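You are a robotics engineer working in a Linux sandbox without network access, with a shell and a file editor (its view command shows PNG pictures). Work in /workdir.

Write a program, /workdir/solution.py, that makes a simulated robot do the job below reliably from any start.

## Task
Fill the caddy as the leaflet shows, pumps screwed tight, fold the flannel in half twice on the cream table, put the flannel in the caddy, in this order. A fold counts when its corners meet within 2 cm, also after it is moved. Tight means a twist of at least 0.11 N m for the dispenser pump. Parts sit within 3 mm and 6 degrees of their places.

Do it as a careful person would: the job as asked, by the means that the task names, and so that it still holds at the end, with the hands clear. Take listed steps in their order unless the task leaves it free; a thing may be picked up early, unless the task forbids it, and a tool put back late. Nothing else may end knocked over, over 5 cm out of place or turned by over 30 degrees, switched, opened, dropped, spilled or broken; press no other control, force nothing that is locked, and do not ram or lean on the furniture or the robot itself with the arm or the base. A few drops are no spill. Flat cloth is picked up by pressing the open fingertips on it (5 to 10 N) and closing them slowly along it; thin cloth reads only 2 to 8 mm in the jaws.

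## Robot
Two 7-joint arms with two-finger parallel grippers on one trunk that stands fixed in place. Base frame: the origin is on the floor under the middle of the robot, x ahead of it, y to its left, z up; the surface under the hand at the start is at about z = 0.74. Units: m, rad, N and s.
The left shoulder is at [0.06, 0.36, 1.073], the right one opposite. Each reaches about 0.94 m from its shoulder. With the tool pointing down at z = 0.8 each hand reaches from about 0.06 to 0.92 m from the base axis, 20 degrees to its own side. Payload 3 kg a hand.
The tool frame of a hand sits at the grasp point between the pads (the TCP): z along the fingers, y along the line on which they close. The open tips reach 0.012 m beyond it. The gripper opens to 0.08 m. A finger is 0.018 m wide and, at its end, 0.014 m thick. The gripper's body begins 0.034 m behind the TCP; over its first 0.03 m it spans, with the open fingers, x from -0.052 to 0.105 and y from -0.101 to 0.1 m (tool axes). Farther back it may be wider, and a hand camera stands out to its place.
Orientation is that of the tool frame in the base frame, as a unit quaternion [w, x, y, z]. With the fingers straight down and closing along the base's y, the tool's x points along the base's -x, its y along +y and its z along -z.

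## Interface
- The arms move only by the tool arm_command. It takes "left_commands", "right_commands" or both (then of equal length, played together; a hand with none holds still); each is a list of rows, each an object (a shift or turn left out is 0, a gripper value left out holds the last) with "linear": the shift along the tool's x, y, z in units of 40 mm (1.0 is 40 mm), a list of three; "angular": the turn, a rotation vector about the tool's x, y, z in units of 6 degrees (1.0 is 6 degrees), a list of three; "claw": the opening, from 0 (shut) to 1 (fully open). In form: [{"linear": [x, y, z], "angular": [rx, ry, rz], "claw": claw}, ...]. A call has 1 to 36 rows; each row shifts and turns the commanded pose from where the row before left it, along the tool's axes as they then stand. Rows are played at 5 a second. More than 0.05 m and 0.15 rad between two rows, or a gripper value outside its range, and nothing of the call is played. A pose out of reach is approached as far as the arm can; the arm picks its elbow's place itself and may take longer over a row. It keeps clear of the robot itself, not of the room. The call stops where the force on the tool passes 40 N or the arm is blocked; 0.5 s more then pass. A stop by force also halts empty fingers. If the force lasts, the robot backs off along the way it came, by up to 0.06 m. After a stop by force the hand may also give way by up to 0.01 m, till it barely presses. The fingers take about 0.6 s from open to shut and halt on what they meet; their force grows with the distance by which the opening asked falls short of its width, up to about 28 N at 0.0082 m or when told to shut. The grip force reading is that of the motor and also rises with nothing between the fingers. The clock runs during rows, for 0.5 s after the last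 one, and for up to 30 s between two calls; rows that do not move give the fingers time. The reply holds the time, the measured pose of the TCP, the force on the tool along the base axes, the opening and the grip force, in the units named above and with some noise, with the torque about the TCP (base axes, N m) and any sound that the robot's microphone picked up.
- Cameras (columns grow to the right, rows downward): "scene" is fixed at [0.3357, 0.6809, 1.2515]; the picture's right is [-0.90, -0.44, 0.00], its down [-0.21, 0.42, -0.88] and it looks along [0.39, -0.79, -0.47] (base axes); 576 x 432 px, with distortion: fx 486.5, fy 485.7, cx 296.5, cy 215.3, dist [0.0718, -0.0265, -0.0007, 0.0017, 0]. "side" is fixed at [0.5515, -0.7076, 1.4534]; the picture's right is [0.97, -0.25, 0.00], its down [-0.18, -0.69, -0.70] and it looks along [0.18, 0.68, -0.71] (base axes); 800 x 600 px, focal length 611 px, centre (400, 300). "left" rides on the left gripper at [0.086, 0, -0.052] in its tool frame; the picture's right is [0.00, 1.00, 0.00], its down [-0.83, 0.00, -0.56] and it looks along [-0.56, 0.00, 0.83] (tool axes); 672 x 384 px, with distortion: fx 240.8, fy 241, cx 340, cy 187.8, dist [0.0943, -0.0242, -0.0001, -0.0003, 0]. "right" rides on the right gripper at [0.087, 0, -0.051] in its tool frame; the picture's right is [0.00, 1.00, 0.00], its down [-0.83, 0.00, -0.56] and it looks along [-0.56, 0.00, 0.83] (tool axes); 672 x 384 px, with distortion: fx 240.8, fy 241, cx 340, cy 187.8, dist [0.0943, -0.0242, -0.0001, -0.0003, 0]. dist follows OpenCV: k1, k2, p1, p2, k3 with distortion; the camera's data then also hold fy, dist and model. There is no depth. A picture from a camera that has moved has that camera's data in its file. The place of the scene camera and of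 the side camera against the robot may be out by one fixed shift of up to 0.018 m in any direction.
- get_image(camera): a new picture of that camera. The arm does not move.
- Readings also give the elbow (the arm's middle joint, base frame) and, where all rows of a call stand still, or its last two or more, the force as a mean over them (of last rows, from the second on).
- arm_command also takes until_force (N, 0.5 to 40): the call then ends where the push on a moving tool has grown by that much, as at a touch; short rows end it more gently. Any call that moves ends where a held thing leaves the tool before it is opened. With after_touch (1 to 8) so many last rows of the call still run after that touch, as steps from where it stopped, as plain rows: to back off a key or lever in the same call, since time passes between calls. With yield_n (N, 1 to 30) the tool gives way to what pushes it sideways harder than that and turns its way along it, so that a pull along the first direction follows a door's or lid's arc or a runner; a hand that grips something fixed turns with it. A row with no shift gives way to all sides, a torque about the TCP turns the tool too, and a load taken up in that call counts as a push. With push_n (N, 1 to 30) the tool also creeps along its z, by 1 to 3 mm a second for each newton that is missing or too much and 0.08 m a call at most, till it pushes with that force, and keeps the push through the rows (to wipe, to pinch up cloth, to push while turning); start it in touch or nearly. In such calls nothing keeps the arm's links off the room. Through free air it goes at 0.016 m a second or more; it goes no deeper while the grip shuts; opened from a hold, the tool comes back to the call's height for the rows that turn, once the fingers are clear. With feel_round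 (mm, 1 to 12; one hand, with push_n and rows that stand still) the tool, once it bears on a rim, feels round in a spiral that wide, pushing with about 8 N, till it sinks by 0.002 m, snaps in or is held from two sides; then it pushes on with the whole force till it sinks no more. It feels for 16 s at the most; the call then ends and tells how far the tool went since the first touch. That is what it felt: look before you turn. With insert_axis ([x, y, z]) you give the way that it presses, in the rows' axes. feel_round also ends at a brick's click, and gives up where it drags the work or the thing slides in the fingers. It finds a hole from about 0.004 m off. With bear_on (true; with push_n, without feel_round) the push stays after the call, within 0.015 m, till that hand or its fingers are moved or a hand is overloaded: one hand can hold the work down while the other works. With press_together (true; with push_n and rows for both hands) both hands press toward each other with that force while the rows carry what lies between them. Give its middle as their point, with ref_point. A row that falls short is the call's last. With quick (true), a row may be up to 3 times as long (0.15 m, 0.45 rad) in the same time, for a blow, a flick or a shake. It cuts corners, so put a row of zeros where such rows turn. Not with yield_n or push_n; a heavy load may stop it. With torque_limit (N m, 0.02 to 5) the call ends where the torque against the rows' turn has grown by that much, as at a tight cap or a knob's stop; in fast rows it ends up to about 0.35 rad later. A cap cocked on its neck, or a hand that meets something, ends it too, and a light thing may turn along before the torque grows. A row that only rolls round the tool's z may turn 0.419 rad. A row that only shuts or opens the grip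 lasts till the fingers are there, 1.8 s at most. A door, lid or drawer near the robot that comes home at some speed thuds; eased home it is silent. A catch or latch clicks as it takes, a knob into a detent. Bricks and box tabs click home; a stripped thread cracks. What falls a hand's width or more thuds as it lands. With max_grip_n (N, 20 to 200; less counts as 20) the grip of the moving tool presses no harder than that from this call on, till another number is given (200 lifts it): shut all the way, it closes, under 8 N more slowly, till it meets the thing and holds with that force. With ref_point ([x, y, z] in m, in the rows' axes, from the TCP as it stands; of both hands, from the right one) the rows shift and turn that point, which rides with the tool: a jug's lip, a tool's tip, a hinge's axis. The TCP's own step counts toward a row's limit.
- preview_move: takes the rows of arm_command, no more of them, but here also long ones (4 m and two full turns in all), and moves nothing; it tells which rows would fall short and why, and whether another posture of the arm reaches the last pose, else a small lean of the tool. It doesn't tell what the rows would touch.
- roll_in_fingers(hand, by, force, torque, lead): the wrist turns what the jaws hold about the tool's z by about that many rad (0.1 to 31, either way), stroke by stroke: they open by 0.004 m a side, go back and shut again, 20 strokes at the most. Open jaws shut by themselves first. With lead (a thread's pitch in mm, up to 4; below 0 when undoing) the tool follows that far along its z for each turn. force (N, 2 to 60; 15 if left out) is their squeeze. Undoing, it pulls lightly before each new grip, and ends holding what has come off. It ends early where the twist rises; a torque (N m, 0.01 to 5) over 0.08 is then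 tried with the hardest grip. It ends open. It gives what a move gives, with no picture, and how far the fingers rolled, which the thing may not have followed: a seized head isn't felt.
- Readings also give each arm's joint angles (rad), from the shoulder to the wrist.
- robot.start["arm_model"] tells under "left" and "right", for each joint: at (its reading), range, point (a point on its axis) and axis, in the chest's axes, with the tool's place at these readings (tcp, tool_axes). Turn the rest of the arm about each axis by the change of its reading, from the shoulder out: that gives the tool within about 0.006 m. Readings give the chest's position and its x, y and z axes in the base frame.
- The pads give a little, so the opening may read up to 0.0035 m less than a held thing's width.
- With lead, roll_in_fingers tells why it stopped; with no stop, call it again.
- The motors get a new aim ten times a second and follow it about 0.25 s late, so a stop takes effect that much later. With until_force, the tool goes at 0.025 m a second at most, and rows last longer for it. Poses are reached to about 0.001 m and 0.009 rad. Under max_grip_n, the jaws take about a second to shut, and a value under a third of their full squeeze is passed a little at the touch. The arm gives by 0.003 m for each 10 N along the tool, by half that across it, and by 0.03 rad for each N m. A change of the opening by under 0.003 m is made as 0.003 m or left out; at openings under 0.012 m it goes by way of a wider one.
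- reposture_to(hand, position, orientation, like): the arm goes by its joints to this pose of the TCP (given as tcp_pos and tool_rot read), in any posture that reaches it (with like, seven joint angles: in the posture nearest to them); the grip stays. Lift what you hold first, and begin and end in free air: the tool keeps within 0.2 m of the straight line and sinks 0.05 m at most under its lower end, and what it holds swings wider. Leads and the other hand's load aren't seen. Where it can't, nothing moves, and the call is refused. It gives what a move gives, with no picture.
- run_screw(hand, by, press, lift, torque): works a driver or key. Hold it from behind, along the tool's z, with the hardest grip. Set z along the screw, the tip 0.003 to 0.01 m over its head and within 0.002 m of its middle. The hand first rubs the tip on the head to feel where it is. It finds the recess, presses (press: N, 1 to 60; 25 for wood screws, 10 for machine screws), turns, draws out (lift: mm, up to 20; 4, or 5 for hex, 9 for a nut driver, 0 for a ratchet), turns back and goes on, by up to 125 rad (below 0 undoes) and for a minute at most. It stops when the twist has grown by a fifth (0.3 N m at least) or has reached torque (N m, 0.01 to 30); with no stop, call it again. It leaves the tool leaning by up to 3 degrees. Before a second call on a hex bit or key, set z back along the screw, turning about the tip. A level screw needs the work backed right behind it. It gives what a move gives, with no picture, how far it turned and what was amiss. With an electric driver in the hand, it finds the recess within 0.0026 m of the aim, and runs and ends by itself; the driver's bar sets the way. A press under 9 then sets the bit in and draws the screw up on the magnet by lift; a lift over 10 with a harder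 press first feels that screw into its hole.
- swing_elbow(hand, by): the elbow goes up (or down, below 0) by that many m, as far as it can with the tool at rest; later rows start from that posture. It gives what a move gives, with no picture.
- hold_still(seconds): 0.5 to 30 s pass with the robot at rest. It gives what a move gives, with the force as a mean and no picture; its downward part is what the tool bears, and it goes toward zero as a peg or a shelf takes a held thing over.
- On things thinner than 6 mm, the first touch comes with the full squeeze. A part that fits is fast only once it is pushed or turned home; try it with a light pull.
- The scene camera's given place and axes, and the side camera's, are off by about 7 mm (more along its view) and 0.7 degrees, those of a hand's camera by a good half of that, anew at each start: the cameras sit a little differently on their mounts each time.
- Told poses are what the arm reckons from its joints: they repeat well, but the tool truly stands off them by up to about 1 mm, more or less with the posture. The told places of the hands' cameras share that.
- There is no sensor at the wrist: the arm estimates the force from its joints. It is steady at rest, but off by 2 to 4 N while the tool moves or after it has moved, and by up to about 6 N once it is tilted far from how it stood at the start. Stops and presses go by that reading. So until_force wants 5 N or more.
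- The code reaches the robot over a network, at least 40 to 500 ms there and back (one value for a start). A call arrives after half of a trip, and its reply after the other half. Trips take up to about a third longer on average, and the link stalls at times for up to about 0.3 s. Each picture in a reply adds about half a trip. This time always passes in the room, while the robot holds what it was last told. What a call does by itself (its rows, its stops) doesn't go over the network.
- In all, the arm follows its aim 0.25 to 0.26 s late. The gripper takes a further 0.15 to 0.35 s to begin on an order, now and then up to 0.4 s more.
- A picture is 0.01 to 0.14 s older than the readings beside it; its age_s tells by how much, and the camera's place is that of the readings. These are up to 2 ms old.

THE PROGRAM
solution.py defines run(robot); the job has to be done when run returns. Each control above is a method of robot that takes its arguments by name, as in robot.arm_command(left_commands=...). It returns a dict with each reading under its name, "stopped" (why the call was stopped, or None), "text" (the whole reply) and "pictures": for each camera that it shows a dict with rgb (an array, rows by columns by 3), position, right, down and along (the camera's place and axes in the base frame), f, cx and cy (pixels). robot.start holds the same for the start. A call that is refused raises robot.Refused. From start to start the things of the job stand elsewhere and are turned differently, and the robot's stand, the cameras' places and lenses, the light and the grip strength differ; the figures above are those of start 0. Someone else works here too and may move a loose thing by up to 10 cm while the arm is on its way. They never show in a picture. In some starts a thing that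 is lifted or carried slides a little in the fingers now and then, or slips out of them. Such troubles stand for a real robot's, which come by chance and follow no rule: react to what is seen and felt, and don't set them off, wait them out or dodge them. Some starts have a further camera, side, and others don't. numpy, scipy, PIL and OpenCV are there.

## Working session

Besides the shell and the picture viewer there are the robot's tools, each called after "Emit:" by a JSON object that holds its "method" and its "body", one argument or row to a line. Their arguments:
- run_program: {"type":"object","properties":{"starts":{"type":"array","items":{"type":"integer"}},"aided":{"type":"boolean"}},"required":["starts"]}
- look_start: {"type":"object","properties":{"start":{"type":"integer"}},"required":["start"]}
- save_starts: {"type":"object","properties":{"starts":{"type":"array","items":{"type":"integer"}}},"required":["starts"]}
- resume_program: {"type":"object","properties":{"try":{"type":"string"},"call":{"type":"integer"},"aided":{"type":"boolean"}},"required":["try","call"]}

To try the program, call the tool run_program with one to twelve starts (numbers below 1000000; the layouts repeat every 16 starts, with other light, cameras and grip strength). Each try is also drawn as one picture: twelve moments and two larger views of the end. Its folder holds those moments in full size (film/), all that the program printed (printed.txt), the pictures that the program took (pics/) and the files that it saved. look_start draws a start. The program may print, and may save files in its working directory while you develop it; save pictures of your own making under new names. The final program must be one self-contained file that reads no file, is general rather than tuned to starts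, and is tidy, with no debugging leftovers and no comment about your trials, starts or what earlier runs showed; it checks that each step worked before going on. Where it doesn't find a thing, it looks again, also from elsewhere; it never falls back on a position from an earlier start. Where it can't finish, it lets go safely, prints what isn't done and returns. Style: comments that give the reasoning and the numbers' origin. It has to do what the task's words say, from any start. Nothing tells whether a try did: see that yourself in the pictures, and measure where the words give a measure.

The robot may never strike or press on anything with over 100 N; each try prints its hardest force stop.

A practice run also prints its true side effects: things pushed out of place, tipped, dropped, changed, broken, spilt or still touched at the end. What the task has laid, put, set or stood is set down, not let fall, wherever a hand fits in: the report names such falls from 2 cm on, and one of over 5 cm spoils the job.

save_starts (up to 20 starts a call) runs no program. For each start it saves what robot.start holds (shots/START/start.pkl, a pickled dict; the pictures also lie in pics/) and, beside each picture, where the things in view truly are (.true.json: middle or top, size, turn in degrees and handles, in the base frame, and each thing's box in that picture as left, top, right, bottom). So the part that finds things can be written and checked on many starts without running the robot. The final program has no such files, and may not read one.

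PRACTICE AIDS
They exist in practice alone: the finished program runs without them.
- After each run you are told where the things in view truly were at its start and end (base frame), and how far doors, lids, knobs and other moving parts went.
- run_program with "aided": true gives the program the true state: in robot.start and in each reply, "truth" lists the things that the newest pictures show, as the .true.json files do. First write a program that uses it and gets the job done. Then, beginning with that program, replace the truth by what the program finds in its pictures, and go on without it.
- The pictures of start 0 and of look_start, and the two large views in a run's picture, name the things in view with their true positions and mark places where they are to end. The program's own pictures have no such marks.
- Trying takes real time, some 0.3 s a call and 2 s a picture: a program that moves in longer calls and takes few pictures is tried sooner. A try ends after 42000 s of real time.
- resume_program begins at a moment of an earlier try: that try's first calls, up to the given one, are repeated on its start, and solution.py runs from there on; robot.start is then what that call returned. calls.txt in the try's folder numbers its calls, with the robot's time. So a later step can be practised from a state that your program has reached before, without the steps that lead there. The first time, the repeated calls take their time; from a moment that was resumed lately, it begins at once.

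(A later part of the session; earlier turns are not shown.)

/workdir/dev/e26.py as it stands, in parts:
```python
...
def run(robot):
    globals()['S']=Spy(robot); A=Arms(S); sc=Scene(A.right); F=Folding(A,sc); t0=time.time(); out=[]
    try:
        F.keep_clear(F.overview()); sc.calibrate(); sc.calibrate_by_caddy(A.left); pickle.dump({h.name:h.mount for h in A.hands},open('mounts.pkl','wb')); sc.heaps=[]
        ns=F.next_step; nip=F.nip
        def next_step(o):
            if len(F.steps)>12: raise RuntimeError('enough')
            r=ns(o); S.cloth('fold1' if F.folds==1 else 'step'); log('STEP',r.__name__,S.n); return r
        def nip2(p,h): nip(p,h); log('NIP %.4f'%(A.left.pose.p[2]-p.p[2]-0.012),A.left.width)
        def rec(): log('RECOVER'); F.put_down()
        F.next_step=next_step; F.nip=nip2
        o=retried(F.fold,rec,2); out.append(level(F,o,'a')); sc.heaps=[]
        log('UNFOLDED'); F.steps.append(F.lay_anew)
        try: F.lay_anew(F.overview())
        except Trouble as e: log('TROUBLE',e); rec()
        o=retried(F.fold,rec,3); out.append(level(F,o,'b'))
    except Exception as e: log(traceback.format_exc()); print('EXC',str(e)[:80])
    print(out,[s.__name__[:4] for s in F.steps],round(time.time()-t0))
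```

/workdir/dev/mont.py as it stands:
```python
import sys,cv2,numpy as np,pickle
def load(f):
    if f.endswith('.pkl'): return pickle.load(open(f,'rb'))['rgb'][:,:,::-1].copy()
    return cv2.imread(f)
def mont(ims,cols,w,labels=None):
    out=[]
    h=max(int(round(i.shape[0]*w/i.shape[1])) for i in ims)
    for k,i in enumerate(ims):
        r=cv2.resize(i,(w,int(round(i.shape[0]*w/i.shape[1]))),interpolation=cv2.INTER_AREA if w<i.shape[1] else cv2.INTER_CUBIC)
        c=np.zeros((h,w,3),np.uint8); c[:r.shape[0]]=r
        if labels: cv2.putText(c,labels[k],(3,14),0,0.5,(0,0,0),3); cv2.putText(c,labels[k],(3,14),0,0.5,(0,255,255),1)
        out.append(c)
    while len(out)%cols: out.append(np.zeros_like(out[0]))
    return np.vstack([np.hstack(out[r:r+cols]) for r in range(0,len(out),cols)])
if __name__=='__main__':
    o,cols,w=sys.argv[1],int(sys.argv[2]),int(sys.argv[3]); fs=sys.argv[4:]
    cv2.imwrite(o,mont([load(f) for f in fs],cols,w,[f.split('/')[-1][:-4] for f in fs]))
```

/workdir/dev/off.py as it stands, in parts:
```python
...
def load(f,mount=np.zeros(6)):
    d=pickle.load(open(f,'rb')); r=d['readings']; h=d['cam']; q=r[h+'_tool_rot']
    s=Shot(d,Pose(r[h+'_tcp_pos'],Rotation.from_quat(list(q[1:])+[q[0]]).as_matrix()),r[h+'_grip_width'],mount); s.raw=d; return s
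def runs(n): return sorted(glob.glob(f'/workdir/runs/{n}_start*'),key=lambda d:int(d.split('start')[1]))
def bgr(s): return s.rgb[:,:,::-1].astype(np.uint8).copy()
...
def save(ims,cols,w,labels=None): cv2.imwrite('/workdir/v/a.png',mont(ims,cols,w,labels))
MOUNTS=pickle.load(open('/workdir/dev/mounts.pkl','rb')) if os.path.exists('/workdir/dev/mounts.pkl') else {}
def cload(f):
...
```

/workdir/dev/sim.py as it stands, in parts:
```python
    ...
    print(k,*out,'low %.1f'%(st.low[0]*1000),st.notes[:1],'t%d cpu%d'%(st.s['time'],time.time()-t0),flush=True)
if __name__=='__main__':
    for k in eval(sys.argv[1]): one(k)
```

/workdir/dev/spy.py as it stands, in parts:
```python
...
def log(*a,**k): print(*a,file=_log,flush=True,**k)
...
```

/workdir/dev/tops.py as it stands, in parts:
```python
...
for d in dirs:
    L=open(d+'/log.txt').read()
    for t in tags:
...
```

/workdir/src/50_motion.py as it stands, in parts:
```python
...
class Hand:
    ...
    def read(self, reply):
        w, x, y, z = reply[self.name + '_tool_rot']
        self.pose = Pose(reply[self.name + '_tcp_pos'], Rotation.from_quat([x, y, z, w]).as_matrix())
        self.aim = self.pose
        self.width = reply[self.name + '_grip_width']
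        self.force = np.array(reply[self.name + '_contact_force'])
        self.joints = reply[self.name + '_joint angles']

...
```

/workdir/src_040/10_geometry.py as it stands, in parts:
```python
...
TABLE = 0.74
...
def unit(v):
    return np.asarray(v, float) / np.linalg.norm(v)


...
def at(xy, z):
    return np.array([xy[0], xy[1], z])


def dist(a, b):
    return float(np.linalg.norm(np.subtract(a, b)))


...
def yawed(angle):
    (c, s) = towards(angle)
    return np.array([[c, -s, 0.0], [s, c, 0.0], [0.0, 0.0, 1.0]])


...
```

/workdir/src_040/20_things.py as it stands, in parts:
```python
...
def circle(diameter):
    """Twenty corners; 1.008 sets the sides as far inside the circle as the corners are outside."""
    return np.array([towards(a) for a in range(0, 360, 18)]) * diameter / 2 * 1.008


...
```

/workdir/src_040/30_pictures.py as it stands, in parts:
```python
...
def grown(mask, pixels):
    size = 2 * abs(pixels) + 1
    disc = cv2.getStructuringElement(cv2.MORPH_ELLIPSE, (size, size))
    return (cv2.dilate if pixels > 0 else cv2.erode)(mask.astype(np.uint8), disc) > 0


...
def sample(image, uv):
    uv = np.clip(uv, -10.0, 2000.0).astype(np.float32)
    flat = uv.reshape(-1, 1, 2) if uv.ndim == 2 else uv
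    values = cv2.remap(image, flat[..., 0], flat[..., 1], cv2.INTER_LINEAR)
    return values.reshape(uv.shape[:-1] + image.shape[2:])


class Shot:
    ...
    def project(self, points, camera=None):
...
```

Emit:
{"method": "run_program", "body": {
  "starts": [200,201,202,203,204,205,206,207,208,209,210,211],
  "aided": true
}}

```text
start 200: the program ran to its end; ended at 327 s after 161 calls; force stops 0; side effects: none; picture: runs/044_start200/film.png
truly, at the start (base frame, m): caddy middle [0.852, -0.306, 0.755], turned -106.0 degrees; hand wash bottle middle [0.65, -0.189, 0.789], turned -106.0 degrees; hand lotion bottle middle [0.673, -0.277, 0.789], turned -104.0 degrees; soap bar middle [0.721, -0.101, 0.771], turned 0.0 degrees; dispenser pump middle [0.655, -0.45, 0.805], turned -90.0 degrees; dispenser pump middle [0.655, -0.51, 0.805], turned -90.0 degrees; flannel middle [0.765, 0.273, 0.761], its own corners [[0.864, 0.296, 0.744], [0.808, 0.173, 0.743], [0.818, 0.22, 0.769], [0.692, 0.39, 0.743]], 31% lying open; cream table top [0.915, -0.02, 0.74], turned -90.0 degrees; caddy top [0.843, -0.336, 0.746], turned -106.0 degrees; pump holder middle [0.662, -0.48, 0.777], turned -90.0 degrees
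truly, at the end (base frame, m): caddy middle [0.852, -0.306, 0.755], turned -106.0 degrees; hand wash bottle middle [0.65, -0.189, 0.789], turned -106.0 degrees; hand lotion bottle middle [0.673, -0.277, 0.789], turned -104.0 degrees; soap bar middle [0.721, -0.101, 0.771], turned -1.0 degrees; dispenser pump middle [0.655, -0.45, 0.805], turned -90.0 degrees; dispenser pump middle [0.655, -0.51, 0.805], turned -90.0 degrees; flannel middle [0.663, 0.061, 0.752], its own corners [[0.59, 0.001, 0.743], [0.591, 0.006, 0.749], [0.597, 0.0, 0.754], [0.583, 0.016, 0.758]], 28% lying open; cream table top [0.915, -0.02, 0.74], turned -90.0 degrees; caddy top [0.843, -0.336, 0.746], turned -106.0 degrees; pump holder middle [0.662, -0.48, 0.777], turned -90.0 degrees
[8, 21] ['drag', 'spre', 'firs', 'seco', 'lay_', 'spre', 'firs', 'seco'] 1987

start 201: the program ran to its end; ended at 125 s after 68 calls; force stops 1, the hardest at 40 N; side effects: basin soap is still touched; basin cloth is still touched; picture: runs/044_start201/film.png
truly, at the start (base frame, m): caddy middle [0.839, -0.325, 0.755], turned -75.0 degrees; hand wash bottle middle [0.636, -0.204, 0.789], turned -79.0 degrees; hand lotion bottle middle [0.614, -0.285, 0.789], turned -64.0 degrees; soap bar middle [0.719, -0.009, 0.771], turned -9.0 degrees; dispenser pump middle [0.627, -0.363, 0.805], turned -90.0 degrees; dispenser pump middle [0.627, -0.423, 0.805], turned -90.0 degrees; flannel middle [0.765, 0.273, 0.761], its own corners [[0.864, 0.296, 0.744], [0.808, 0.173, 0.743], [0.818, 0.22, 0.769], [0.692, 0.39, 0.743]], 31% lying open; cream table top [0.915, -0.02, 0.74], turned -90.0 degrees; caddy top [0.847, -0.355, 0.746], turned -75.0 degrees; pump holder middle [0.634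, -0.393, 0.777], turned -90.0 degrees
truly, at the end (base frame, m): caddy middle [0.839, -0.325, 0.755], turned -75.0 degrees; hand wash bottle middle [0.636, -0.204, 0.789], turned -79.0 degrees; hand lotion bottle middle [0.614, -0.285, 0.789], turned -64.0 degrees; soap bar middle [0.723, -0.011, 0.771], turned -5.0 degrees; dispenser pump middle [0.627, -0.363, 0.805], turned -90.0 degrees; dispenser pump middle [0.627, -0.423, 0.805], turned -90.0 degrees; flannel middle [0.751, 0.123, 0.744], its own corners [[0.614, 0.258, 0.743], [0.891, 0.26, 0.749], [0.888, -0.016, 0.745], [0.622, -0.018, 0.743]], 99% lying open; cream table top [0.915, -0.02, 0.74], turned -90.0 degrees; caddy top [0.847, -0.355, 0.746], turned -75.0 degrees; pump holder middle [0.634, -0.393, 0.777], turned -90.0 degrees
Trying again: stopped in row 3 (right hand): the force on the tool passed its limit at 40 N (the readings are from after the stop); the commanded pose is now the measured one
EXC an arm fell short of its aim
[] ['drag', 'spre', 'spre', 'firs', 'firs'] 653

start 202: the program ran to its end; ended at 436 s after 175 calls; force stops 0; side effects: basin cloth is still touched; picture: runs/044_start202/film.png
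truly, at the start (base frame, m): caddy middle [0.791, -0.174, 0.755], turned -97.0 degrees; hand wash bottle middle [0.631, -0.204, 0.789], turned -83.0 degrees; hand lotion bottle middle [0.622, -0.326, 0.789], turned -71.0 degrees; soap bar middle [0.634, -0.068, 0.771], turned -27.0 degrees; dispenser pump middle [0.625, -0.404, 0.805], turned -103.0 degrees; dispenser pump middle [0.611, -0.463, 0.805], turned -103.0 degrees; flannel middle [0.765, 0.273, 0.761], its own corners [[0.864, 0.296, 0.744], [0.808, 0.173, 0.743], [0.818, 0.22, 0.769], [0.692, 0.39, 0.743]], 31% lying open; cream table top [0.915, -0.02, 0.74], turned -90.0 degrees; caddy top [0.788, -0.205, 0.746], turned -97.0 degrees; pump holder middle [0.625, -0.435, 0.777], turned -103.0 degrees
truly, at the end (base frame, m): caddy middle [0.791, -0.174, 0.755], turned -97.0 degrees; hand wash bottle middle [0.631, -0.204, 0.789], turned -83.0 degrees; hand lotion bottle middle [0.622, -0.326, 0.789], turned -71.0 degrees; soap bar middle [0.634, -0.068, 0.771], turned -27.0 degrees; dispenser pump middle [0.625, -0.404, 0.805], turned -103.0 degrees; dispenser pump middle [0.611, -0.463, 0.805], turned -103.0 degrees; flannel middle [0.681, 0.123, 0.75], its own corners [[0.597, -0.005, 0.743], [0.615, 0.27, 0.743], [0.675, 0.235, 0.767], [0.64, -0.005, 0.792]], 53% lying open; cream table top [0.915, -0.02, 0.74], turned -90.0 degrees; caddy top [0.788, -0.205, 0.746], turned -97.0 degrees; pump holder middle [0.625, -0.435, 0.777], turned -103.0 degrees
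Trying again: the lower hem does not lie flat
EXC the lower hem does not lie flat
[] ['drag', 'spre', 'firs', 'spre', 'lay_', 'spre', 'lay_', 'lay_', 'spre', 'firs'] 2724

start 203: the program ran to its end; ended at 572 s after 242 calls; force stops 0; side effects: none; picture: runs/044_start203/film.png
truly, at the start (base frame, m): caddy middle [0.851, -0.273, 0.755], turned -112.0 degrees; hand wash bottle middle [0.655, -0.184, 0.789], turned -67.0 degrees; hand lotion bottle middle [0.64, -0.303, 0.789], turned -53.0 degrees; soap bar middle [0.637, -0.066, 0.771], turned -25.0 degrees; dispenser pump middle [0.647, -0.439, 0.805], turned -91.0 degrees; dispenser pump middle [0.646, -0.499, 0.805], turned -91.0 degrees; flannel middle [0.765, 0.273, 0.761], its own corners [[0.864, 0.297, 0.744], [0.808, 0.173, 0.743], [0.818, 0.22, 0.769], [0.692, 0.39, 0.743]], 31% lying open; cream table top [0.915, -0.02, 0.74], turned -90.0 degrees; caddy top [0.84, -0.302, 0.746], turned -112.0 degrees; pump holder middle [0.654, -0.469, 0.777], turned -91.0 degrees
truly, at the end (base frame, m): caddy middle [0.851, -0.273, 0.755], turned -112.0 degrees; hand wash bottle middle [0.655, -0.184, 0.789], turned -67.0 degrees; hand lotion bottle middle [0.64, -0.303, 0.789], turned -53.0 degrees; soap bar middle [0.637, -0.066, 0.771], turned -25.0 degrees; dispenser pump middle [0.647, -0.439, 0.805], turned -91.0 degrees; dispenser pump middle [0.646, -0.499, 0.805], turned -91.0 degrees; flannel middle [0.692, 0.184, 0.748], its own corners [[0.561, 0.326, 0.755], [0.732, 0.29, 0.758], [0.644, 0.041, 0.743], [0.796, 0.191, 0.743]], 50% lying open; cream table top [0.915, -0.02, 0.74], turned -90.0 degrees; caddy top [0.84, -0.302, 0.746], turned -112.0 degrees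; pump holder middle [0.654, -0.469, 0.777], turned -91.0 degrees
Trying again: the flannel is not between the fingers
EXC enough
[11] ['drag', 'spre', 'firs', 'seco', 'lay_', 'lay_', 'spre', 'lay_', 'lay_', 'lay_', 'lay_', 'spre', 'lay_'] 3332

start 204: the program ran to its end; ended at 70 s after 40 calls; force stops 0; side effects: none; picture: runs/044_start204/film.png
truly, at the start (base frame, m): caddy middle [0.841, -0.214, 0.755], turned -118.0 degrees; hand wash bottle middle [0.636, -0.197, 0.789], turned -74.0 degrees; hand lotion bottle middle [0.634, -0.278, 0.789], turned -70.0 degrees; soap bar middle [0.641, -0.035, 0.771], turned 1.0 degrees; dispenser pump middle [0.688, -0.47, 0.805], turned -65.0 degrees; dispenser pump middle [0.714, -0.524, 0.805], turned -65.0 degrees; flannel middle [0.765, 0.273, 0.761], its own corners [[0.864, 0.296, 0.744], [0.808, 0.173, 0.743], [0.818, 0.22, 0.769], [0.692, 0.39, 0.743]], 31% lying open; cream table top [0.915, -0.02, 0.74], turned -90.0 degrees; caddy top [0.827, -0.242, 0.746], turned -118.0 degrees; pump holder middle [0.707, -0.494, 0.777], turned -65.0 degrees
truly, at the end (base frame, m): caddy middle [0.841, -0.214, 0.755], turned -118.0 degrees; hand wash bottle middle [0.636, -0.197, 0.789], turned -74.0 degrees; hand lotion bottle middle [0.634, -0.278, 0.789], turned -70.0 degrees; soap bar middle [0.641, -0.035, 0.771], turned 1.0 degrees; dispenser pump middle [0.688, -0.47, 0.805], turned -65.0 degrees; dispenser pump middle [0.714, -0.524, 0.805], turned -65.0 degrees; flannel middle [0.709, 0.165, 0.755], its own corners [[0.611, 0.259, 0.743], [0.782, 0.284, 0.743], [0.754, 0.215, 0.761], [0.641, -0.001, 0.743]], 46% lying open; cream table top [0.915, -0.02, 0.74], turned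 -90.0 degrees; caddy top [0.827, -0.242, 0.746], turned -118.0 degrees
Trying again: the flannel is not where it was
EXC the flannel is not where it was
[] ['drag', 'spre', 'spre'] 292

start 205: the program ran to its end; ended at 165 s after 87 calls; force stops 0; side effects: basin cloth is still touched; picture: runs/044_start205/film.png
truly, at the start (base frame, m): caddy middle [0.829, -0.294, 0.755], turned -82.0 degrees; hand wash bottle middle [0.643, -0.195, 0.789], turned -90.0 degrees; hand lotion bottle middle [0.628, -0.305, 0.789], turned -67.0 degrees; soap bar middle [0.726, -0.001, 0.771], turned 16.0 degrees; dispenser pump middle [0.636, -0.395, 0.805], turned -72.0 degrees; dispenser pump middle [0.655, -0.452, 0.805], turned -72.0 degrees; flannel middle [0.765, 0.273, 0.761], its own corners [[0.864, 0.297, 0.744], [0.808, 0.173, 0.743], [0.818, 0.22, 0.769], [0.692, 0.39, 0.743]], 31% lying open; cream table top [0.915, -0.02, 0.74], turned -90.0 degrees; caddy top [0.834, -0.325, 0.746], turned -82.0 degrees; pump holder middle [0.652, -0.421, 0.777], turned -72.0 degrees
truly, at the end (base frame, m): caddy middle [0.829, -0.294, 0.755], turned -82.0 degrees; hand wash bottle middle [0.643, -0.195, 0.789], turned -90.0 degrees; hand lotion bottle middle [0.628, -0.305, 0.789], turned -67.0 degrees; soap bar middle [0.744, -0.044, 0.752], turned 20.0 degrees; dispenser pump middle [0.636, -0.395, 0.805], turned -72.0 degrees; dispenser pump middle [0.655, -0.452, 0.805], turned -72.0 degrees; flannel middle [0.709, 0.134, 0.756], its own corners [[0.613, 0.27, 0.744], [0.713, 0.272, 0.789], [0.714, -0.005, 0.79], [0.613, -0.006, 0.743]], 62% lying open; cream table top [0.915, -0.02, 0.74], turned -90.0 degrees; caddy top [0.834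, -0.325, 0.746], turned -82.0 degrees; leaflet middle [1.093, -0.142, 0.873], turned -85.0 degrees; pump holder middle [0.652, -0.421, 0.777], turned -72.0 degrees
Trying again: the lower hem does not lie flat
EXC the lower hem does not lie flat
[] ['drag', 'spre', 'firs', 'spre', 'firs'] 1055

start 206: the program ran to its end; ended at 443 s after 216 calls; force stops 0; side effects: none; picture: runs/044_start206/film.png
truly, at the start (base frame, m): caddy middle [0.838, -0.345, 0.755], turned -111.0 degrees; hand wash bottle middle [0.703, -0.111, 0.789], turned -72.0 degrees; hand lotion bottle middle [0.608, -0.301, 0.789], turned -120.0 degrees; soap bar middle [0.622, -0.224, 0.771], turned 29.0 degrees; dispenser pump middle [0.603, -0.381, 0.805], turned -93.0 degrees; dispenser pump middle [0.599, -0.441, 0.805], turned -93.0 degrees; flannel middle [0.765, 0.273, 0.761], its own corners [[0.864, 0.296, 0.744], [0.808, 0.173, 0.743], [0.818, 0.22, 0.769], [0.692, 0.39, 0.743]], 31% lying open; cream table top [0.915, -0.02, 0.74], turned -90.0 degrees; caddy top [0.828, -0.374, 0.746], turned -111.0 degrees; pump holder middle [0.608, -0.411, 0.777], turned -93.0 degrees
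truly, at the end (base frame, m): caddy middle [0.838, -0.345, 0.755], turned -111.0 degrees; hand wash bottle middle [0.71, -0.114, 0.789], turned -84.0 degrees; hand lotion bottle middle [0.608, -0.301, 0.789], turned -120.0 degrees; soap bar middle [0.622, -0.224, 0.771], turned 29.0 degrees; dispenser pump middle [0.603, -0.381, 0.805], turned -93.0 degrees; dispenser pump middle [0.599, -0.441, 0.805], turned -93.0 degrees; flannel middle [0.666, 0.065, 0.753], its own corners [[0.594, 0.005, 0.743], [0.584, 0.021, 0.761], [0.594, 0.019, 0.755], [0.593, 0.01, 0.749]], 27% lying open; cream table top [0.915, -0.02, 0.74], turned -90.0 degrees; caddy top [0.828, -0.374, 0.746], turned -111.0 degrees
Trying again: the flannel is not where it was
EXC an arm fell short of its aim
[7] ['drag', 'spre', 'firs', 'seco', 'lay_', 'spre', 'lay_', 'spre', 'lay_', 'spre', 'firs', 'seco'] 2747

start 207: the program ran to its end; ended at 458 s after 223 calls; force stops 0; side effects: none; picture: runs/044_start207/film.png
truly, at the start (base frame, m): caddy middle [0.847, -0.291, 0.755], turned -93.0 degrees; hand wash bottle middle [0.724, -0.109, 0.789], turned -74.0 degrees; hand lotion bottle middle [0.659, -0.299, 0.789], turned -98.0 degrees; soap bar middle [0.721, -0.028, 0.771], turned -17.0 degrees; dispenser pump middle [0.646, -0.384, 0.805], turned -74.0 degrees; dispenser pump middle [0.663, -0.441, 0.805], turned -74.0 degrees; flannel middle [0.765, 0.273, 0.761], its own corners [[0.864, 0.297, 0.744], [0.808, 0.173, 0.743], [0.818, 0.22, 0.769], [0.692, 0.39, 0.743]], 31% lying open; cream table top [0.915, -0.02, 0.74], turned -90.0 degrees; caddy top [0.845, -0.322, 0.746], turned -93.0 degrees; pump holder middle [0.661, -0.411, 0.777], turned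 -74.0 degrees
truly, at the end (base frame, m): caddy middle [0.847, -0.291, 0.755], turned -93.0 degrees; hand wash bottle middle [0.733, -0.105, 0.789], turned -90.0 degrees; hand lotion bottle middle [0.659, -0.299, 0.789], turned -98.0 degrees; soap bar middle [0.739, -0.045, 0.771], turned -16.0 degrees; dispenser pump middle [0.646, -0.384, 0.805], turned -74.0 degrees; dispenser pump middle [0.663, -0.441, 0.805], turned -74.0 degrees; flannel middle [0.673, 0.126, 0.747], its own corners [[0.62, 0.245, 0.749], [0.618, 0.274, 0.744], [0.592, -0.003, 0.743], [0.595, 0.002, 0.749]], 52% lying open; cream table top [0.915, -0.02, 0.74], turned -90.0 degrees; caddy top [0.845, -0.322, 0.746], turned -93.0 degrees; pump holder middle [0.661, -0.411, 0.777], turned -74.0 degrees
Trying again: the flannel does not come to lie neatly
EXC enough
[] ['drag', 'spre', 'spre', 'firs', 'spre', 'lay_', 'lay_', 'lay_', 'lay_', 'spre', 'lay_', 'spre', 'firs'] 2958

start 208: the program ran to its end; ended at 434 s after 196 calls; force stops 0; side effects: none; picture: runs/044_start208/film.png
truly, at the start (base frame, m): caddy middle [0.823, -0.261, 0.755], turned -95.0 degrees; hand wash bottle middle [0.597, -0.214, 0.789], turned -89.0 degrees; hand lotion bottle middle [0.65, -0.313, 0.789], turned -86.0 degrees; soap bar middle [0.634, -0.119, 0.771], turned -3.0 degrees; dispenser pump middle [0.64, -0.386, 0.805], turned -90.0 degrees; dispenser pump middle [0.641, -0.446, 0.805], turned -90.0 degrees; flannel middle [0.765, 0.273, 0.761], its own corners [[0.864, 0.296, 0.744], [0.808, 0.173, 0.743], [0.818, 0.22, 0.769], [0.692, 0.39, 0.743]], 31% lying open; cream table top [0.915, -0.02, 0.74], turned -90.0 degrees; caddy top [0.82, -0.292, 0.746],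 turned -95.0 degrees; pump holder middle [0.648, -0.416, 0.777], turned -90.0 degrees
truly, at the end (base frame, m): caddy middle [0.823, -0.261, 0.755], turned -95.0 degrees; hand wash bottle middle [0.597, -0.214, 0.789], turned -89.0 degrees; hand lotion bottle middle [0.65, -0.313, 0.789], turned -86.0 degrees; soap bar middle [0.634, -0.119, 0.771], turned -3.0 degrees; dispenser pump middle [0.64, -0.386, 0.805], turned -90.0 degrees; dispenser pump middle [0.641, -0.446, 0.805], turned -90.0 degrees; flannel middle [0.723, 0.174, 0.751], its own corners [[0.679, 0.349, 0.743], [0.703, 0.227, 0.754], [0.674, 0.061, 0.772], [0.731, 0.256, 0.757]], 42% lying open; cream table top [0.915, -0.02, 0.74], turned -90.0 degrees; caddy top [0.82, -0.292, 0.746], turned -95.0 degrees; pump holder middle [0.648, -0.416, 0.777], turned -90.0 degrees
Trying again: the flannel is not where it was
Trying again: the flannel is not where it was
EXC enough
[6] ['drag', 'spre', 'firs', 'seco', 'lay_', 'spre', 'spre', 'lay_', 'lay_', 'lay_', 'lay_', 'lay_', 'lay_'] 2646

start 209: the program ran to its end; ended at 142 s after 83 calls; force stops 0; side effects: none; picture: runs/044_start209/film.png
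truly, at the start (base frame, m): caddy middle [0.837, -0.288, 0.755], turned -62.0 degrees; hand wash bottle middle [0.614, -0.2, 0.789], turned -79.0 degrees; hand lotion bottle middle [0.643, -0.324, 0.789], turned -70.0 degrees; soap bar middle [0.639, -0.087, 0.771], turned 14.0 degrees; dispenser pump middle [0.629, -0.403, 0.805], turned -101.0 degrees; dispenser pump middle [0.618, -0.462, 0.805], turned -101.0 degrees; flannel middle [0.765, 0.273, 0.761], its own corners [[0.864, 0.296, 0.744], [0.808, 0.173, 0.743], [0.818, 0.22, 0.769], [0.692, 0.39, 0.743]], 31% lying open; cream table top [0.915, -0.02, 0.74], turned -90.0 degrees; caddy top [0.851, -0.316, 0.746], turned -62.0 degrees; pump holder middle [0.63, -0.434, 0.777], turned -101.0 degrees
truly, at the end (base frame, m): caddy middle [0.837, -0.288, 0.755], turned -62.0 degrees; hand wash bottle middle [0.614, -0.2, 0.789], turned -79.0 degrees; hand lotion bottle middle [0.643, -0.324, 0.789], turned -70.0 degrees; soap bar middle [0.639, -0.087, 0.771], turned 14.0 degrees; dispenser pump middle [0.629, -0.403, 0.805], turned -101.0 degrees; dispenser pump middle [0.618, -0.462, 0.805], turned -101.0 degrees; flannel middle [0.671, 0.063, 0.754], its own corners [[0.59, 0.015, 0.765], [0.604, 0.008, 0.756], [0.602, 0.003, 0.75], [0.6, 0.002, 0.745]], 27% lying open; cream table top [0.915, -0.02, 0.74], turned -90.0 degrees; caddy top [0.851, -0.316, 0.746], turned -62.0 degrees
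EXC an arm fell short of its aim
[] ['drag', 'spre', 'firs', 'seco'] 737

start 210: the program ran to its end; ended at 83 s after 40 calls; force stops 0; side effects: none; picture: runs/044_start210/film.png
truly, at the start (base frame, m): caddy middle [0.829, -0.226, 0.755], turned -111.0 degrees; hand wash bottle middle [0.649, -0.221, 0.789], turned -93.0 degrees; hand lotion bottle middle [0.616, -0.29, 0.789], turned -80.0 degrees; soap bar middle [0.667, -0.001, 0.771], turned 22.0 degrees; dispenser pump middle [0.657, -0.442, 0.805], turned -111.0 degrees; dispenser pump middle [0.636, -0.498, 0.805], turned -111.0 degrees; flannel middle [0.765, 0.273, 0.761], its own corners [[0.864, 0.297, 0.744], [0.808, 0.173, 0.743], [0.818, 0.22, 0.769], [0.692, 0.39, 0.743]], 31% lying open; cream table top [0.915, -0.02, 0.74], turned -90.0 degrees; caddy top [0.818, -0.255, 0.746], turned -111.0 degrees; pump holder middle [0.653, -0.473, 0.777], turned -111.0 degrees
truly, at the end (base frame, m): caddy middle [0.829, -0.226, 0.755], turned -111.0 degrees; hand wash bottle middle [0.649, -0.221, 0.789], turned -93.0 degrees; hand lotion bottle middle [0.616, -0.29, 0.789], turned -80.0 degrees; soap bar middle [0.669, -0.012, 0.771], turned 29.0 degrees; dispenser pump middle [0.657, -0.442, 0.805], turned -111.0 degrees; dispenser pump middle [0.636, -0.498, 0.805], turned -111.0 degrees; flannel middle [0.71, 0.164, 0.752], its own corners [[0.619, 0.271, 0.743], [0.785, 0.28, 0.743], [0.855, 0.127, 0.744], [0.628, 0.003, 0.743]], 56% lying open; cream table top [0.915, -0.02, 0.74], turned -90.0 degrees; caddy top [0.818, -0.255, 0.746], turned -111.0 degrees
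Trying again: the flannel is not where it was
EXC the flannel is not where it was
[] ['drag', 'spre', 'spre'] 324

start 211: the program ran to its end; ended at 366 s after 158 calls; force stops 1, the hardest at 40 N; side effects: basin cloth is still touched; picture: runs/044_start211/film.png
truly, at the start (base frame, m): caddy middle [0.831, -0.213, 0.755], turned -93.0 degrees; hand wash bottle middle [0.656, -0.208, 0.789], turned -117.0 degrees; hand lotion bottle middle [0.664, -0.309, 0.789], turned -105.0 degrees; soap bar middle [0.654, -0.003, 0.771], turned 16.0 degrees; dispenser pump middle [0.674, -0.45, 0.805], turned -122.0 degrees; dispenser pump middle [0.642, -0.501, 0.805], turned -122.0 degrees; flannel middle [0.765, 0.273, 0.761], its own corners [[0.864, 0.296, 0.744], [0.808, 0.173, 0.743], [0.818, 0.22, 0.769], [0.692, 0.39, 0.743]], 31% lying open; cream table top [0.915, -0.02, 0.74], turned -90.0 degrees; caddy top [0.829, -0.244, 0.746], turned -93.0 degrees; pump holder middle [0.664, -0.479, 0.777], turned -122.0 degrees
truly, at the end (base frame, m): caddy middle [0.831, -0.213, 0.755], turned -93.0 degrees; hand wash bottle middle [0.656, -0.208, 0.789], turned -117.0 degrees; hand lotion bottle middle [0.664, -0.309, 0.789], turned -105.0 degrees; soap bar middle [0.86, 0.0, 0.752], turned -2.0 degrees; dispenser pump middle [0.674, -0.45, 0.805], turned -122.0 degrees; dispenser pump middle [0.642, -0.501, 0.805], turned -122.0 degrees; flannel middle [0.597, 0.108, 0.916], its own corners [[0.574, 0.059, 0.88], [0.568, 0.053, 1.034], [0.65, 0.177, 0.836], [0.584, 0.221, 0.781]], 21% lying open; cream table top [0.915, -0.02, 0.74], turned -90.0 degrees; caddy top [0.829, -0.244, 0.746], turned -93.0 degrees
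Trying again: the flannel is not between the fingers
EXC the flannel is not between the fingers
[] ['drag', 'lay_', 'lay_', 'lay_', 'spre', 'lay_', 'spre', 'lay_', 'spre'] 2435
```

```bash
cd /workdir; for k in 200 203 206 208 209; do echo == $k; sed -n '/CORNER a/,$p' runs/044_start$k/log.txt | grep -a -E '^(STEP|NIP|step|fold|RECOVER|TROUBLE|#.*(short|reach|limit))' | sed -E 's/ open.*//; s/ cloth//' | cut -c1-200; done; cat > /tmp/v9.py <<'E'
from off import *
import re
ims=[];lab=[]
for d in runs(sys.argv[1]):
    if len(sys.argv)>3 and d.split('start')[1] not in sys.argv[3:]: continue
    L=open(d+'/log.txt').read(); L=L[L.find('UNFOLDED'):] if 'UNFOLDED' in L else ''
    for name,n in re.findall(r'STEP (\S+) (\d+)',L)[:int(sys.argv[2])]:
        ims.append(bgr(load(f'{d}/shot_{int(n):03d}.pkl'))[::-1,::-1][120:,150:520]); lab.append(d[23:]+' '+name)
save(ims,6,270,lab)
E
./py /tmp/v9.py 044 8 200 203 206 208
```

```text
== 200
fold [[0.601, 0.0, 0.767], [0.605, -0.002, 0.755], [0.601, 0.005, 0.749], [0.605, 0.005, 0.743]]
NIP 0.0199 0.0038
step [[0.675, -0.025, 0.755], [0.676, 0.244, 0.756], [0.707, 0.356, 0.743], [0.61, 0.221, 0.745]]
STEP spread 29
NIP 0.0112 0.0043
step [[0.884, -0.016, 0.743], [0.624, 0.054, 0.744], [0.695, 0.324, 0.743], [0.819, 0.236, 0.75]]
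STEP first_fold 32
fold1 [[0.591, -0.006, 0.745], [0.592, -0.001, 0.75], [0.623, 0.244, 0.757], [0.612, 0.268, 0.745]]
STEP second_fold 39
fold [[0.59, 0.001, 0.743], [0.591, 0.006, 0.749], [0.597, 0.0, 0.754], [0.583, 0.016, 0.758]]
== 203
fold [[0.608, 0.008, 0.773], [0.61, 0.0, 0.757], [0.615, -0.001, 0.749], [0.607, 0.001, 0.743]]
NIP 0.0195 0.0059
step [[0.658, 0.008, 0.771], [0.713, 0.248, 0.757], [0.673, 0.358, 0.743], [0.678, 0.244, 0.754]]
STEP lay_anew 29
NIP 0.0012 0.0041
step [[0.687, 0.356, 0.749], [0.709, 0.252, 0.743], [0.664, -0.001, 0.761], [0.649, 0.236, 0.757]]
STEP spread 31
NIP 0.0052 0.0049
step [[0.822, 0.354, 0.745], [0.71, 0.208, 0.745], [0.859, -0.008, 0.77], [0.897, 0.244, 0.743]]
STEP lay_anew 34
RECOVER
step [[0.782, 0.34, 0.745], [0.7, 0.188, 0.745], [0.863, -0.013, 0.766], [0.886, 0.248, 0.743]]
STEP lay_anew 36
NIP 0.0012 0.004
step [[0.664, 0.001, 0.757], [0.645, 0.265, 0.75], [0.653, 0.372, 0.743], [0.656, 0.246, 0.75]]
STEP lay_anew 38
NIP 0.0108 0.0022
step [[0.611, 0.347, 0.743], [0.694, 0.294, 0.75], [0.654, 0.022, 0.743], [0.781, 0.203, 0.743]]
STEP lay_anew 40
NIP 0.0016 0.0029
step [[0.676, -0.009, 0.757], [0.55, 0.229, 0.742], [0.73, 0.38, 0.743], [0.572, 0.221, 0.743]]
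STEP spread 42
NIP 0.0058 0.0077
step [[0.839, 0.001, 0.767], [0.827, 0.271, 0.755], [0.668, 0.31, 0.743], [0.838, 0.251, 0.754]]
STEP lay_anew 45
NIP 0.0057 0.0025
== 206
fold [[0.605, 0.002, 0.769], [0.606, -0.002, 0.756], [0.61, 0.0, 0.749], [0.612, 0.002, 0.743]]
NIP 0.0191 0.004
step [[0.68, -0.027, 0.754], [0.671, 0.244, 0.757], [0.693, 0.358, 0.743], [0.636, 0.228, 0.747]]
STEP spread 29
RECOVER
step [[0.68, -0.027, 0.754], [0.671, 0.244, 0.757], [0.693, 0.358, 0.743], [0.636, 0.228, 0.747]]
STEP lay_anew 32
NIP 0.0016 0.0039
step [[0.709, 0.369, 0.761], [0.705, 0.261, 0.743], [0.672, 0.012, 0.748], [0.776, 0.257, 0.76]]
STEP spread 34
NIP 0.0110 0.0039
step [[0.779, 0.343, 0.743], [0.748, 0.21, 0.751], [0.874, -0.004, 0.743], [0.721, 0.121, 0.743]]
STEP lay_anew 37
NIP 0.0017 0.0024
step [[0.686, -0.016, 0.753], [0.593, 0.225, 0.75], [0.818, 0.188, 0.75], [0.592, 0.239, 0.743]]
STEP spread 39
NIP 0.0107 0.0039
step [[0.839, -0.011, 0.754], [0.842, 0.258, 0.748], [0.654, 0.273, 0.743], [0.644, -0.002, 0.745]]
STEP first_fold 42
fold1 [[0.594, -0.003, 0.743], [0.617, 0.273, 0.743], [0.624, 0.242, 0.75], [0.594, 0.002, 0.749]]
STEP second_fold 49
fold [[0.594, 0.005, 0.743], [0.584, 0.021, 0.761], [0.594, 0.019, 0.755], [0.593, 0.01, 0.749]]
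#216 t=443.1 right hand out of reach, approached as far as the arm can: row 3 (row 3: the arm would meet the other arm; short by 0.02 m and 0.0 rad)
== 208
fold [[0.597, 0.0, 0.763], [0.601, 0.002, 0.755], [0.598, 0.002, 0.748], [0.603, 0.0, 0.743]]
NIP 0.0188 0.0038
step [[0.653, -0.002, 0.773], [0.68, 0.247, 0.755], [0.695, 0.358, 0.743], [0.628, 0.234, 0.743]]
STEP spread 29
RECOVER
step [[0.653, -0.002, 0.773], [0.68, 0.247, 0.755], [0.695, 0.358, 0.743], [0.628, 0.234, 0.743]]
STEP spread 32
RECOVER
step [[0.653, -0.002, 0.773], [0.68, 0.247, 0.755], [0.695, 0.358, 0.743], [0.628, 0.234, 0.743]]
STEP lay_anew 35
NIP 0.0013 0.0046
step [[0.608, 0.367, 0.749], [0.803, 0.247, 0.744], [0.685, 0.006, 0.743], [0.684, 0.274, 0.755]]
STEP lay_anew 37
NIP 0.0057 0.0035
step [[0.603, 0.186, 0.743], [0.67, 0.347, 0.749], [0.753, 0.274, 0.743], [0.752, 0.06, 0.743]]
STEP lay_anew 39
NIP 0.0104 0.0032
step [[0.605, -0.013, 0.75], [0.642, 0.187, 0.765], [0.637, 0.318, 0.743], [0.65, 0.249, 0.758]]
STEP lay_anew 41
NIP 0.0105 0.0021
step [[0.711, 0.363, 0.743], [0.692, 0.293, 0.767], [0.646, 0.027, 0.743], [0.597, 0.178, 0.75]]
STEP lay_anew 43
NIP 0.0012 0.0053
step [[0.639, 0.352, 0.743], [0.673, 0.258, 0.755], [0.646, 0.014, 0.752], [0.68, 0.242, 0.753]]
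STEP lay_anew 45
NIP 0.0109 0.0024
== 209
fold [[0.59, 0.015, 0.765], [0.604, 0.008, 0.756], [0.602, 0.003, 0.75], [0.6, 0.002, 0.745]]
#83 t=141.8 right hand out of reach, approached as far as the arm can: row 3 (row 3: the arm would meet the other arm; short by 0.014 m and 0.0 rad)
```

View /workdir/v/a.png

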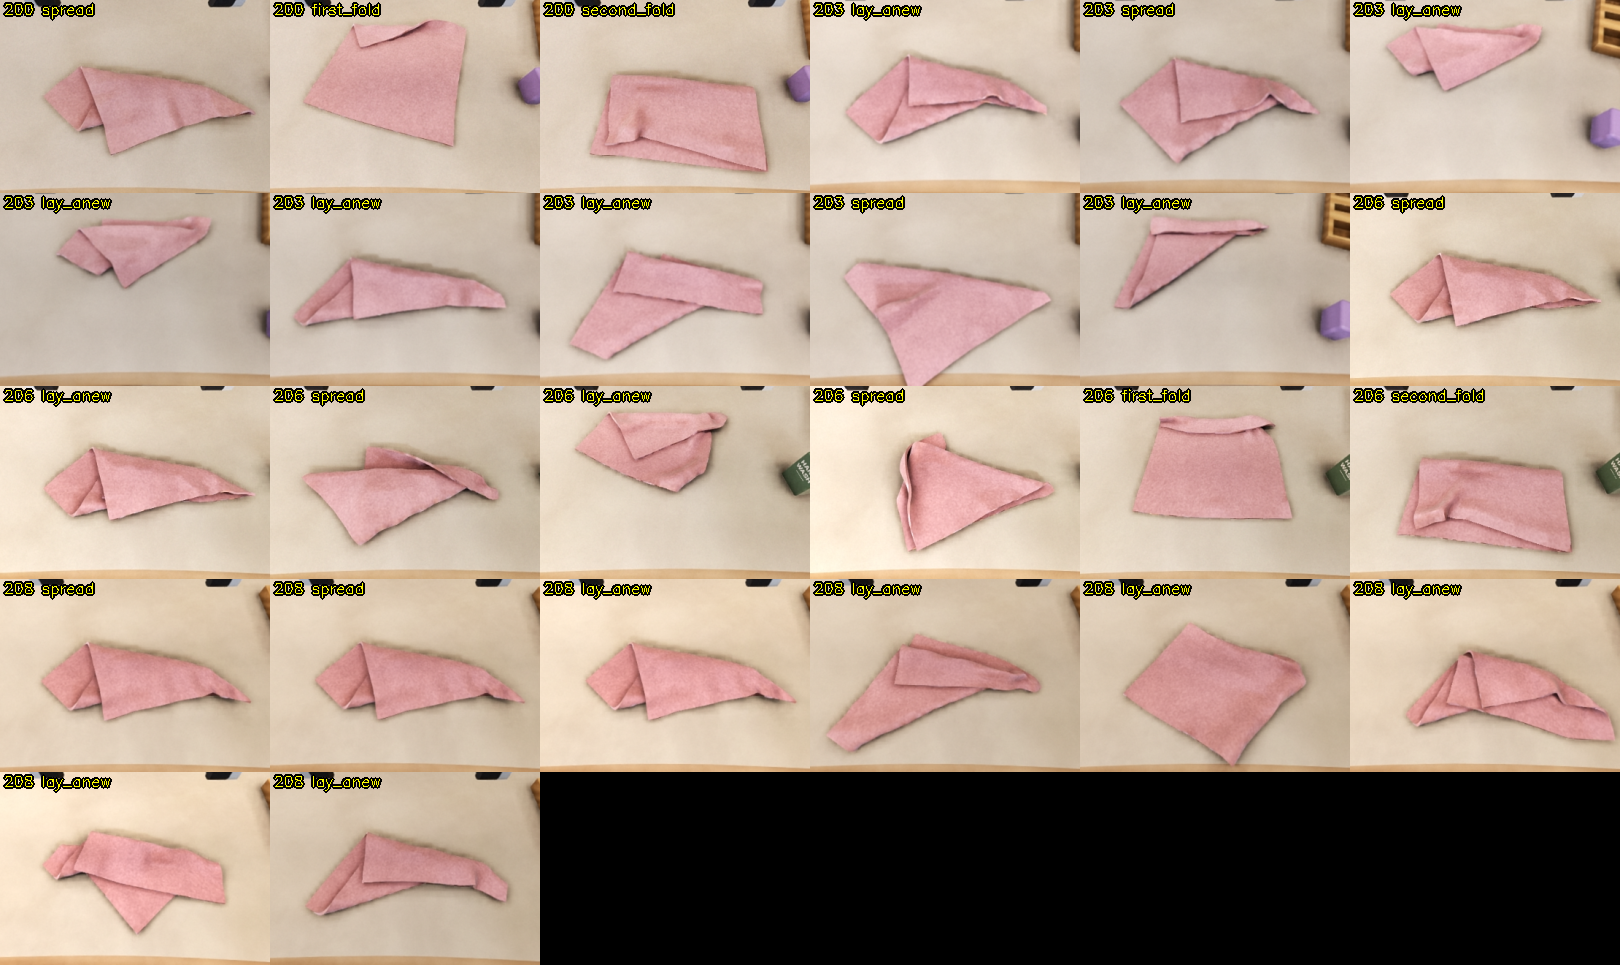

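```bash
cd /workdir; cat > /tmp/t14.py <<'E'
from off import *
import re
for b in sys.argv[1:]:
  for d in runs(b):
    L=open(d+'/log.txt').read(); a=None
    F=lambda c,yaw=0:' '.join('%4d%4d'%tuple(x) for x in np.round((c[:3,:2]-c[3,:2])@yawed(yaw)[:2,:2]*1000))
    for t,m in re.findall(r'^(fold1|fold) cloth (\[\[.*\]\])',L,re.M):
        c=np.array(eval(m))
        if t=='fold1': a=c; continue
        if a is None: continue
        o=np.argsort(-c[:,2]); f=c[o]; a=a[o]
        print('%3s L%4d%4d R%4d%4d |'%(d[23:],*np.round((a[1]-a[0])[:2]*1000),*np.round((a[2]-a[3])[:2]*1000)),F(f),'z',np.round((f[:2,2]-f[3,2])*1000).astype(int),'x %.3f'%f[3,0],'gap %.0f'%(1000*max(dist(p[:2],q[:2]) for p in f for q in f)),'order',o); a=None
E
./py /tmp/t14.py 044; cat > /tmp/v11.py <<'E'
from off import *
fs=[f for d in runs(sys.argv[1]) for f in sorted(glob.glob(d+'/shot_%s.pkl'%sys.argv[2]))]
save([bgr(load(f))[::-1,::-1][140:250,200:420] for f in fs],4,420,[f[23:].replace('/shot_',' ')[:-4] for f in fs])
E
./py /tmp/v11.py 044 '[ab]_*'; grep -a '^#8[23] ' runs/044_start209/rows.txt | cut -c1-400
```

```text
200 L   4 -22 R  -3   1 |   -4  -5    0  -7   -4   0 z [24 12] x 0.605 gap 8 order [0 1 2 3]
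200 L  11 -24 R   1   5 |   -7  15    7  -1    1   5 z [15 11] x 0.590 gap 21 order [3 2 1 0]
203 L   3 -24 R   9  -1 |    1   7    3  -1    8  -2 z [30 14] x 0.607 gap 11 order [0 1 2 3]
206 L   0 -25 R  -1   0 |   -7   0   -6  -4   -2  -2 z [26 13] x 0.612 gap 7 order [0 1 2 3]
206 L   7 -31 R   0   5 |  -10  16    0  14   -1   5 z [18 12] x 0.594 gap 19 order [1 2 3 0]
208 L   0 -25 R  -4   5 |   -6   0   -2   2   -5   2 z [20 12] x 0.603 gap 6 order [0 1 2 3]
209 L   6 -30 R   2   3 |  -10  13    4   6    2   1 z [20 11] x 0.600 gap 17 order [0 1 2 3]
#83 t=141.8 arm_ r4 p=[0.557, 0.0687, 0.9029] F=[2.2, 3.5, -0.9] w=0.0798 g=0.1 j=[1.665, 1.091, -1.016, 1.534, -0.03, 1.192, 1.894] right hand out of reach, approached as far as the arm can: row 3 (row 3: the arm would meet the other arm; short by 0.014 m and 0.0 rad)
```

View /workdir/v/a.png

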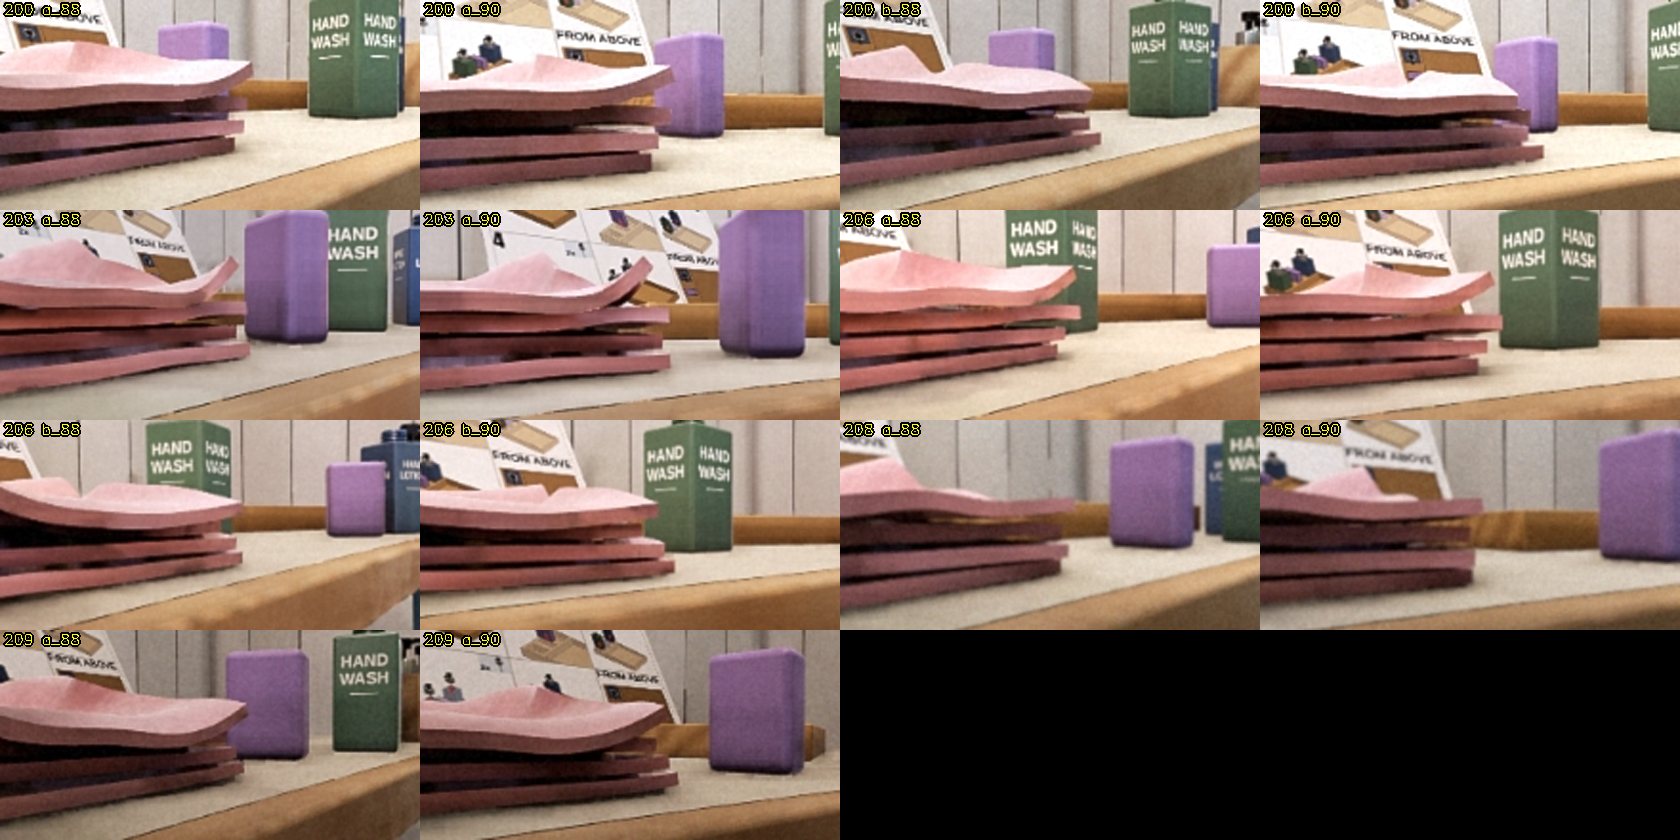

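```bash
cd /workdir; cat > /tmp/lv.py <<'E'
from off import *
import re
CELL=0.0005
def rect(shot,corner,cream):
    sight=unit(corner-shot.camera.xy); out=np.array([sight[1],-sight[0]])
    ss,zs=np.arange(-0.04,0.025,CELL),np.arange(TABLE-0.004,TABLE+0.045,CELL)
    P=np.concatenate([np.broadcast_to(corner+ss[:,None]*out,(len(zs),len(ss),2)),np.broadcast_to(zs[:,None,None],(len(zs),len(ss),1))],-1)
    return sample(shot.rgb,shot.project(P)),ss,zs,out
def cases(bs):
    for b in bs:
        for d in runs(b):
            L=open(d+'/log.txt').read()
            if not os.path.exists(d+'/mounts.pkl'): continue
            M=pickle.load(open(d+'/mounts.pkl','rb'))
            for tag,c,truth in re.findall(r'CORNER (\w+) (\[.*?\]).*\nfold cloth (\[\[.*\]\])',L):
                fs=sorted(glob.glob(f'{d}/shot_{tag}_*.pkl'))
                if not fs: continue
                first=[f for f in sorted(glob.glob(d+'/shot_0*.pkl')) if pickle.load(open(f,'rb'))['cam']=='right'][0]; cream=load(first).cream
                t=np.array(eval(truth)); t=t[np.argsort(t[:,2])]
                yield d[14:].replace('_start','.')+tag,np.array(eval(c)),t,[load(f,M['right']) for f in fs],cream
if __name__=='__main__':
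    ims=[];lab=[]
    for name,corner,t,shots,cream in cases(sys.argv[1:]):
        for s in shots:
            im,ss,zs,out=rect(s,corner,cream)
            logs=np.log((cv2.GaussianBlur(im,(0,0),0.8)+4)/(cream*(im.mean(-1,keepdims=True)+4)/cream.mean()))
            red,blue=logs[...,0]-logs[...,1],logs[...,2]-logs[...,1]; hue=np.degrees(np.arctan2(blue,red))
            m=(red>0.12)&(hue>-35)&(hue<50)
            v=cv2.resize(im[:,:,::-1].astype(np.uint8),None,fx=2,fy=2); mm=cv2.resize(m.astype(np.uint8),None,fx=2,fy=2)>0; v[mm&~grown(mm,-1)]=(0,255,255)
            for p in t:
                uv=s.project(p); ray=unit(p-s.camera.p); sight=at(unit(corner-s.camera.xy),0); q=s.camera.p+ray*((at(corner,0)-s.camera.p)@sight)/(ray@sight)
                cv2.circle(v,(int(((q[:2]-corner)@out-ss[0])/CELL*2),int((q[2]-zs[0])/CELL*2)),2,(255,255,0),-1)
            ims.append(v[::-1].copy()); lab.append(name)
    save(ims,5,330,lab)
E
cp /tmp/lv.py dev/lv.py; ./py dev/lv.py 044
```

```text
(no output)
```

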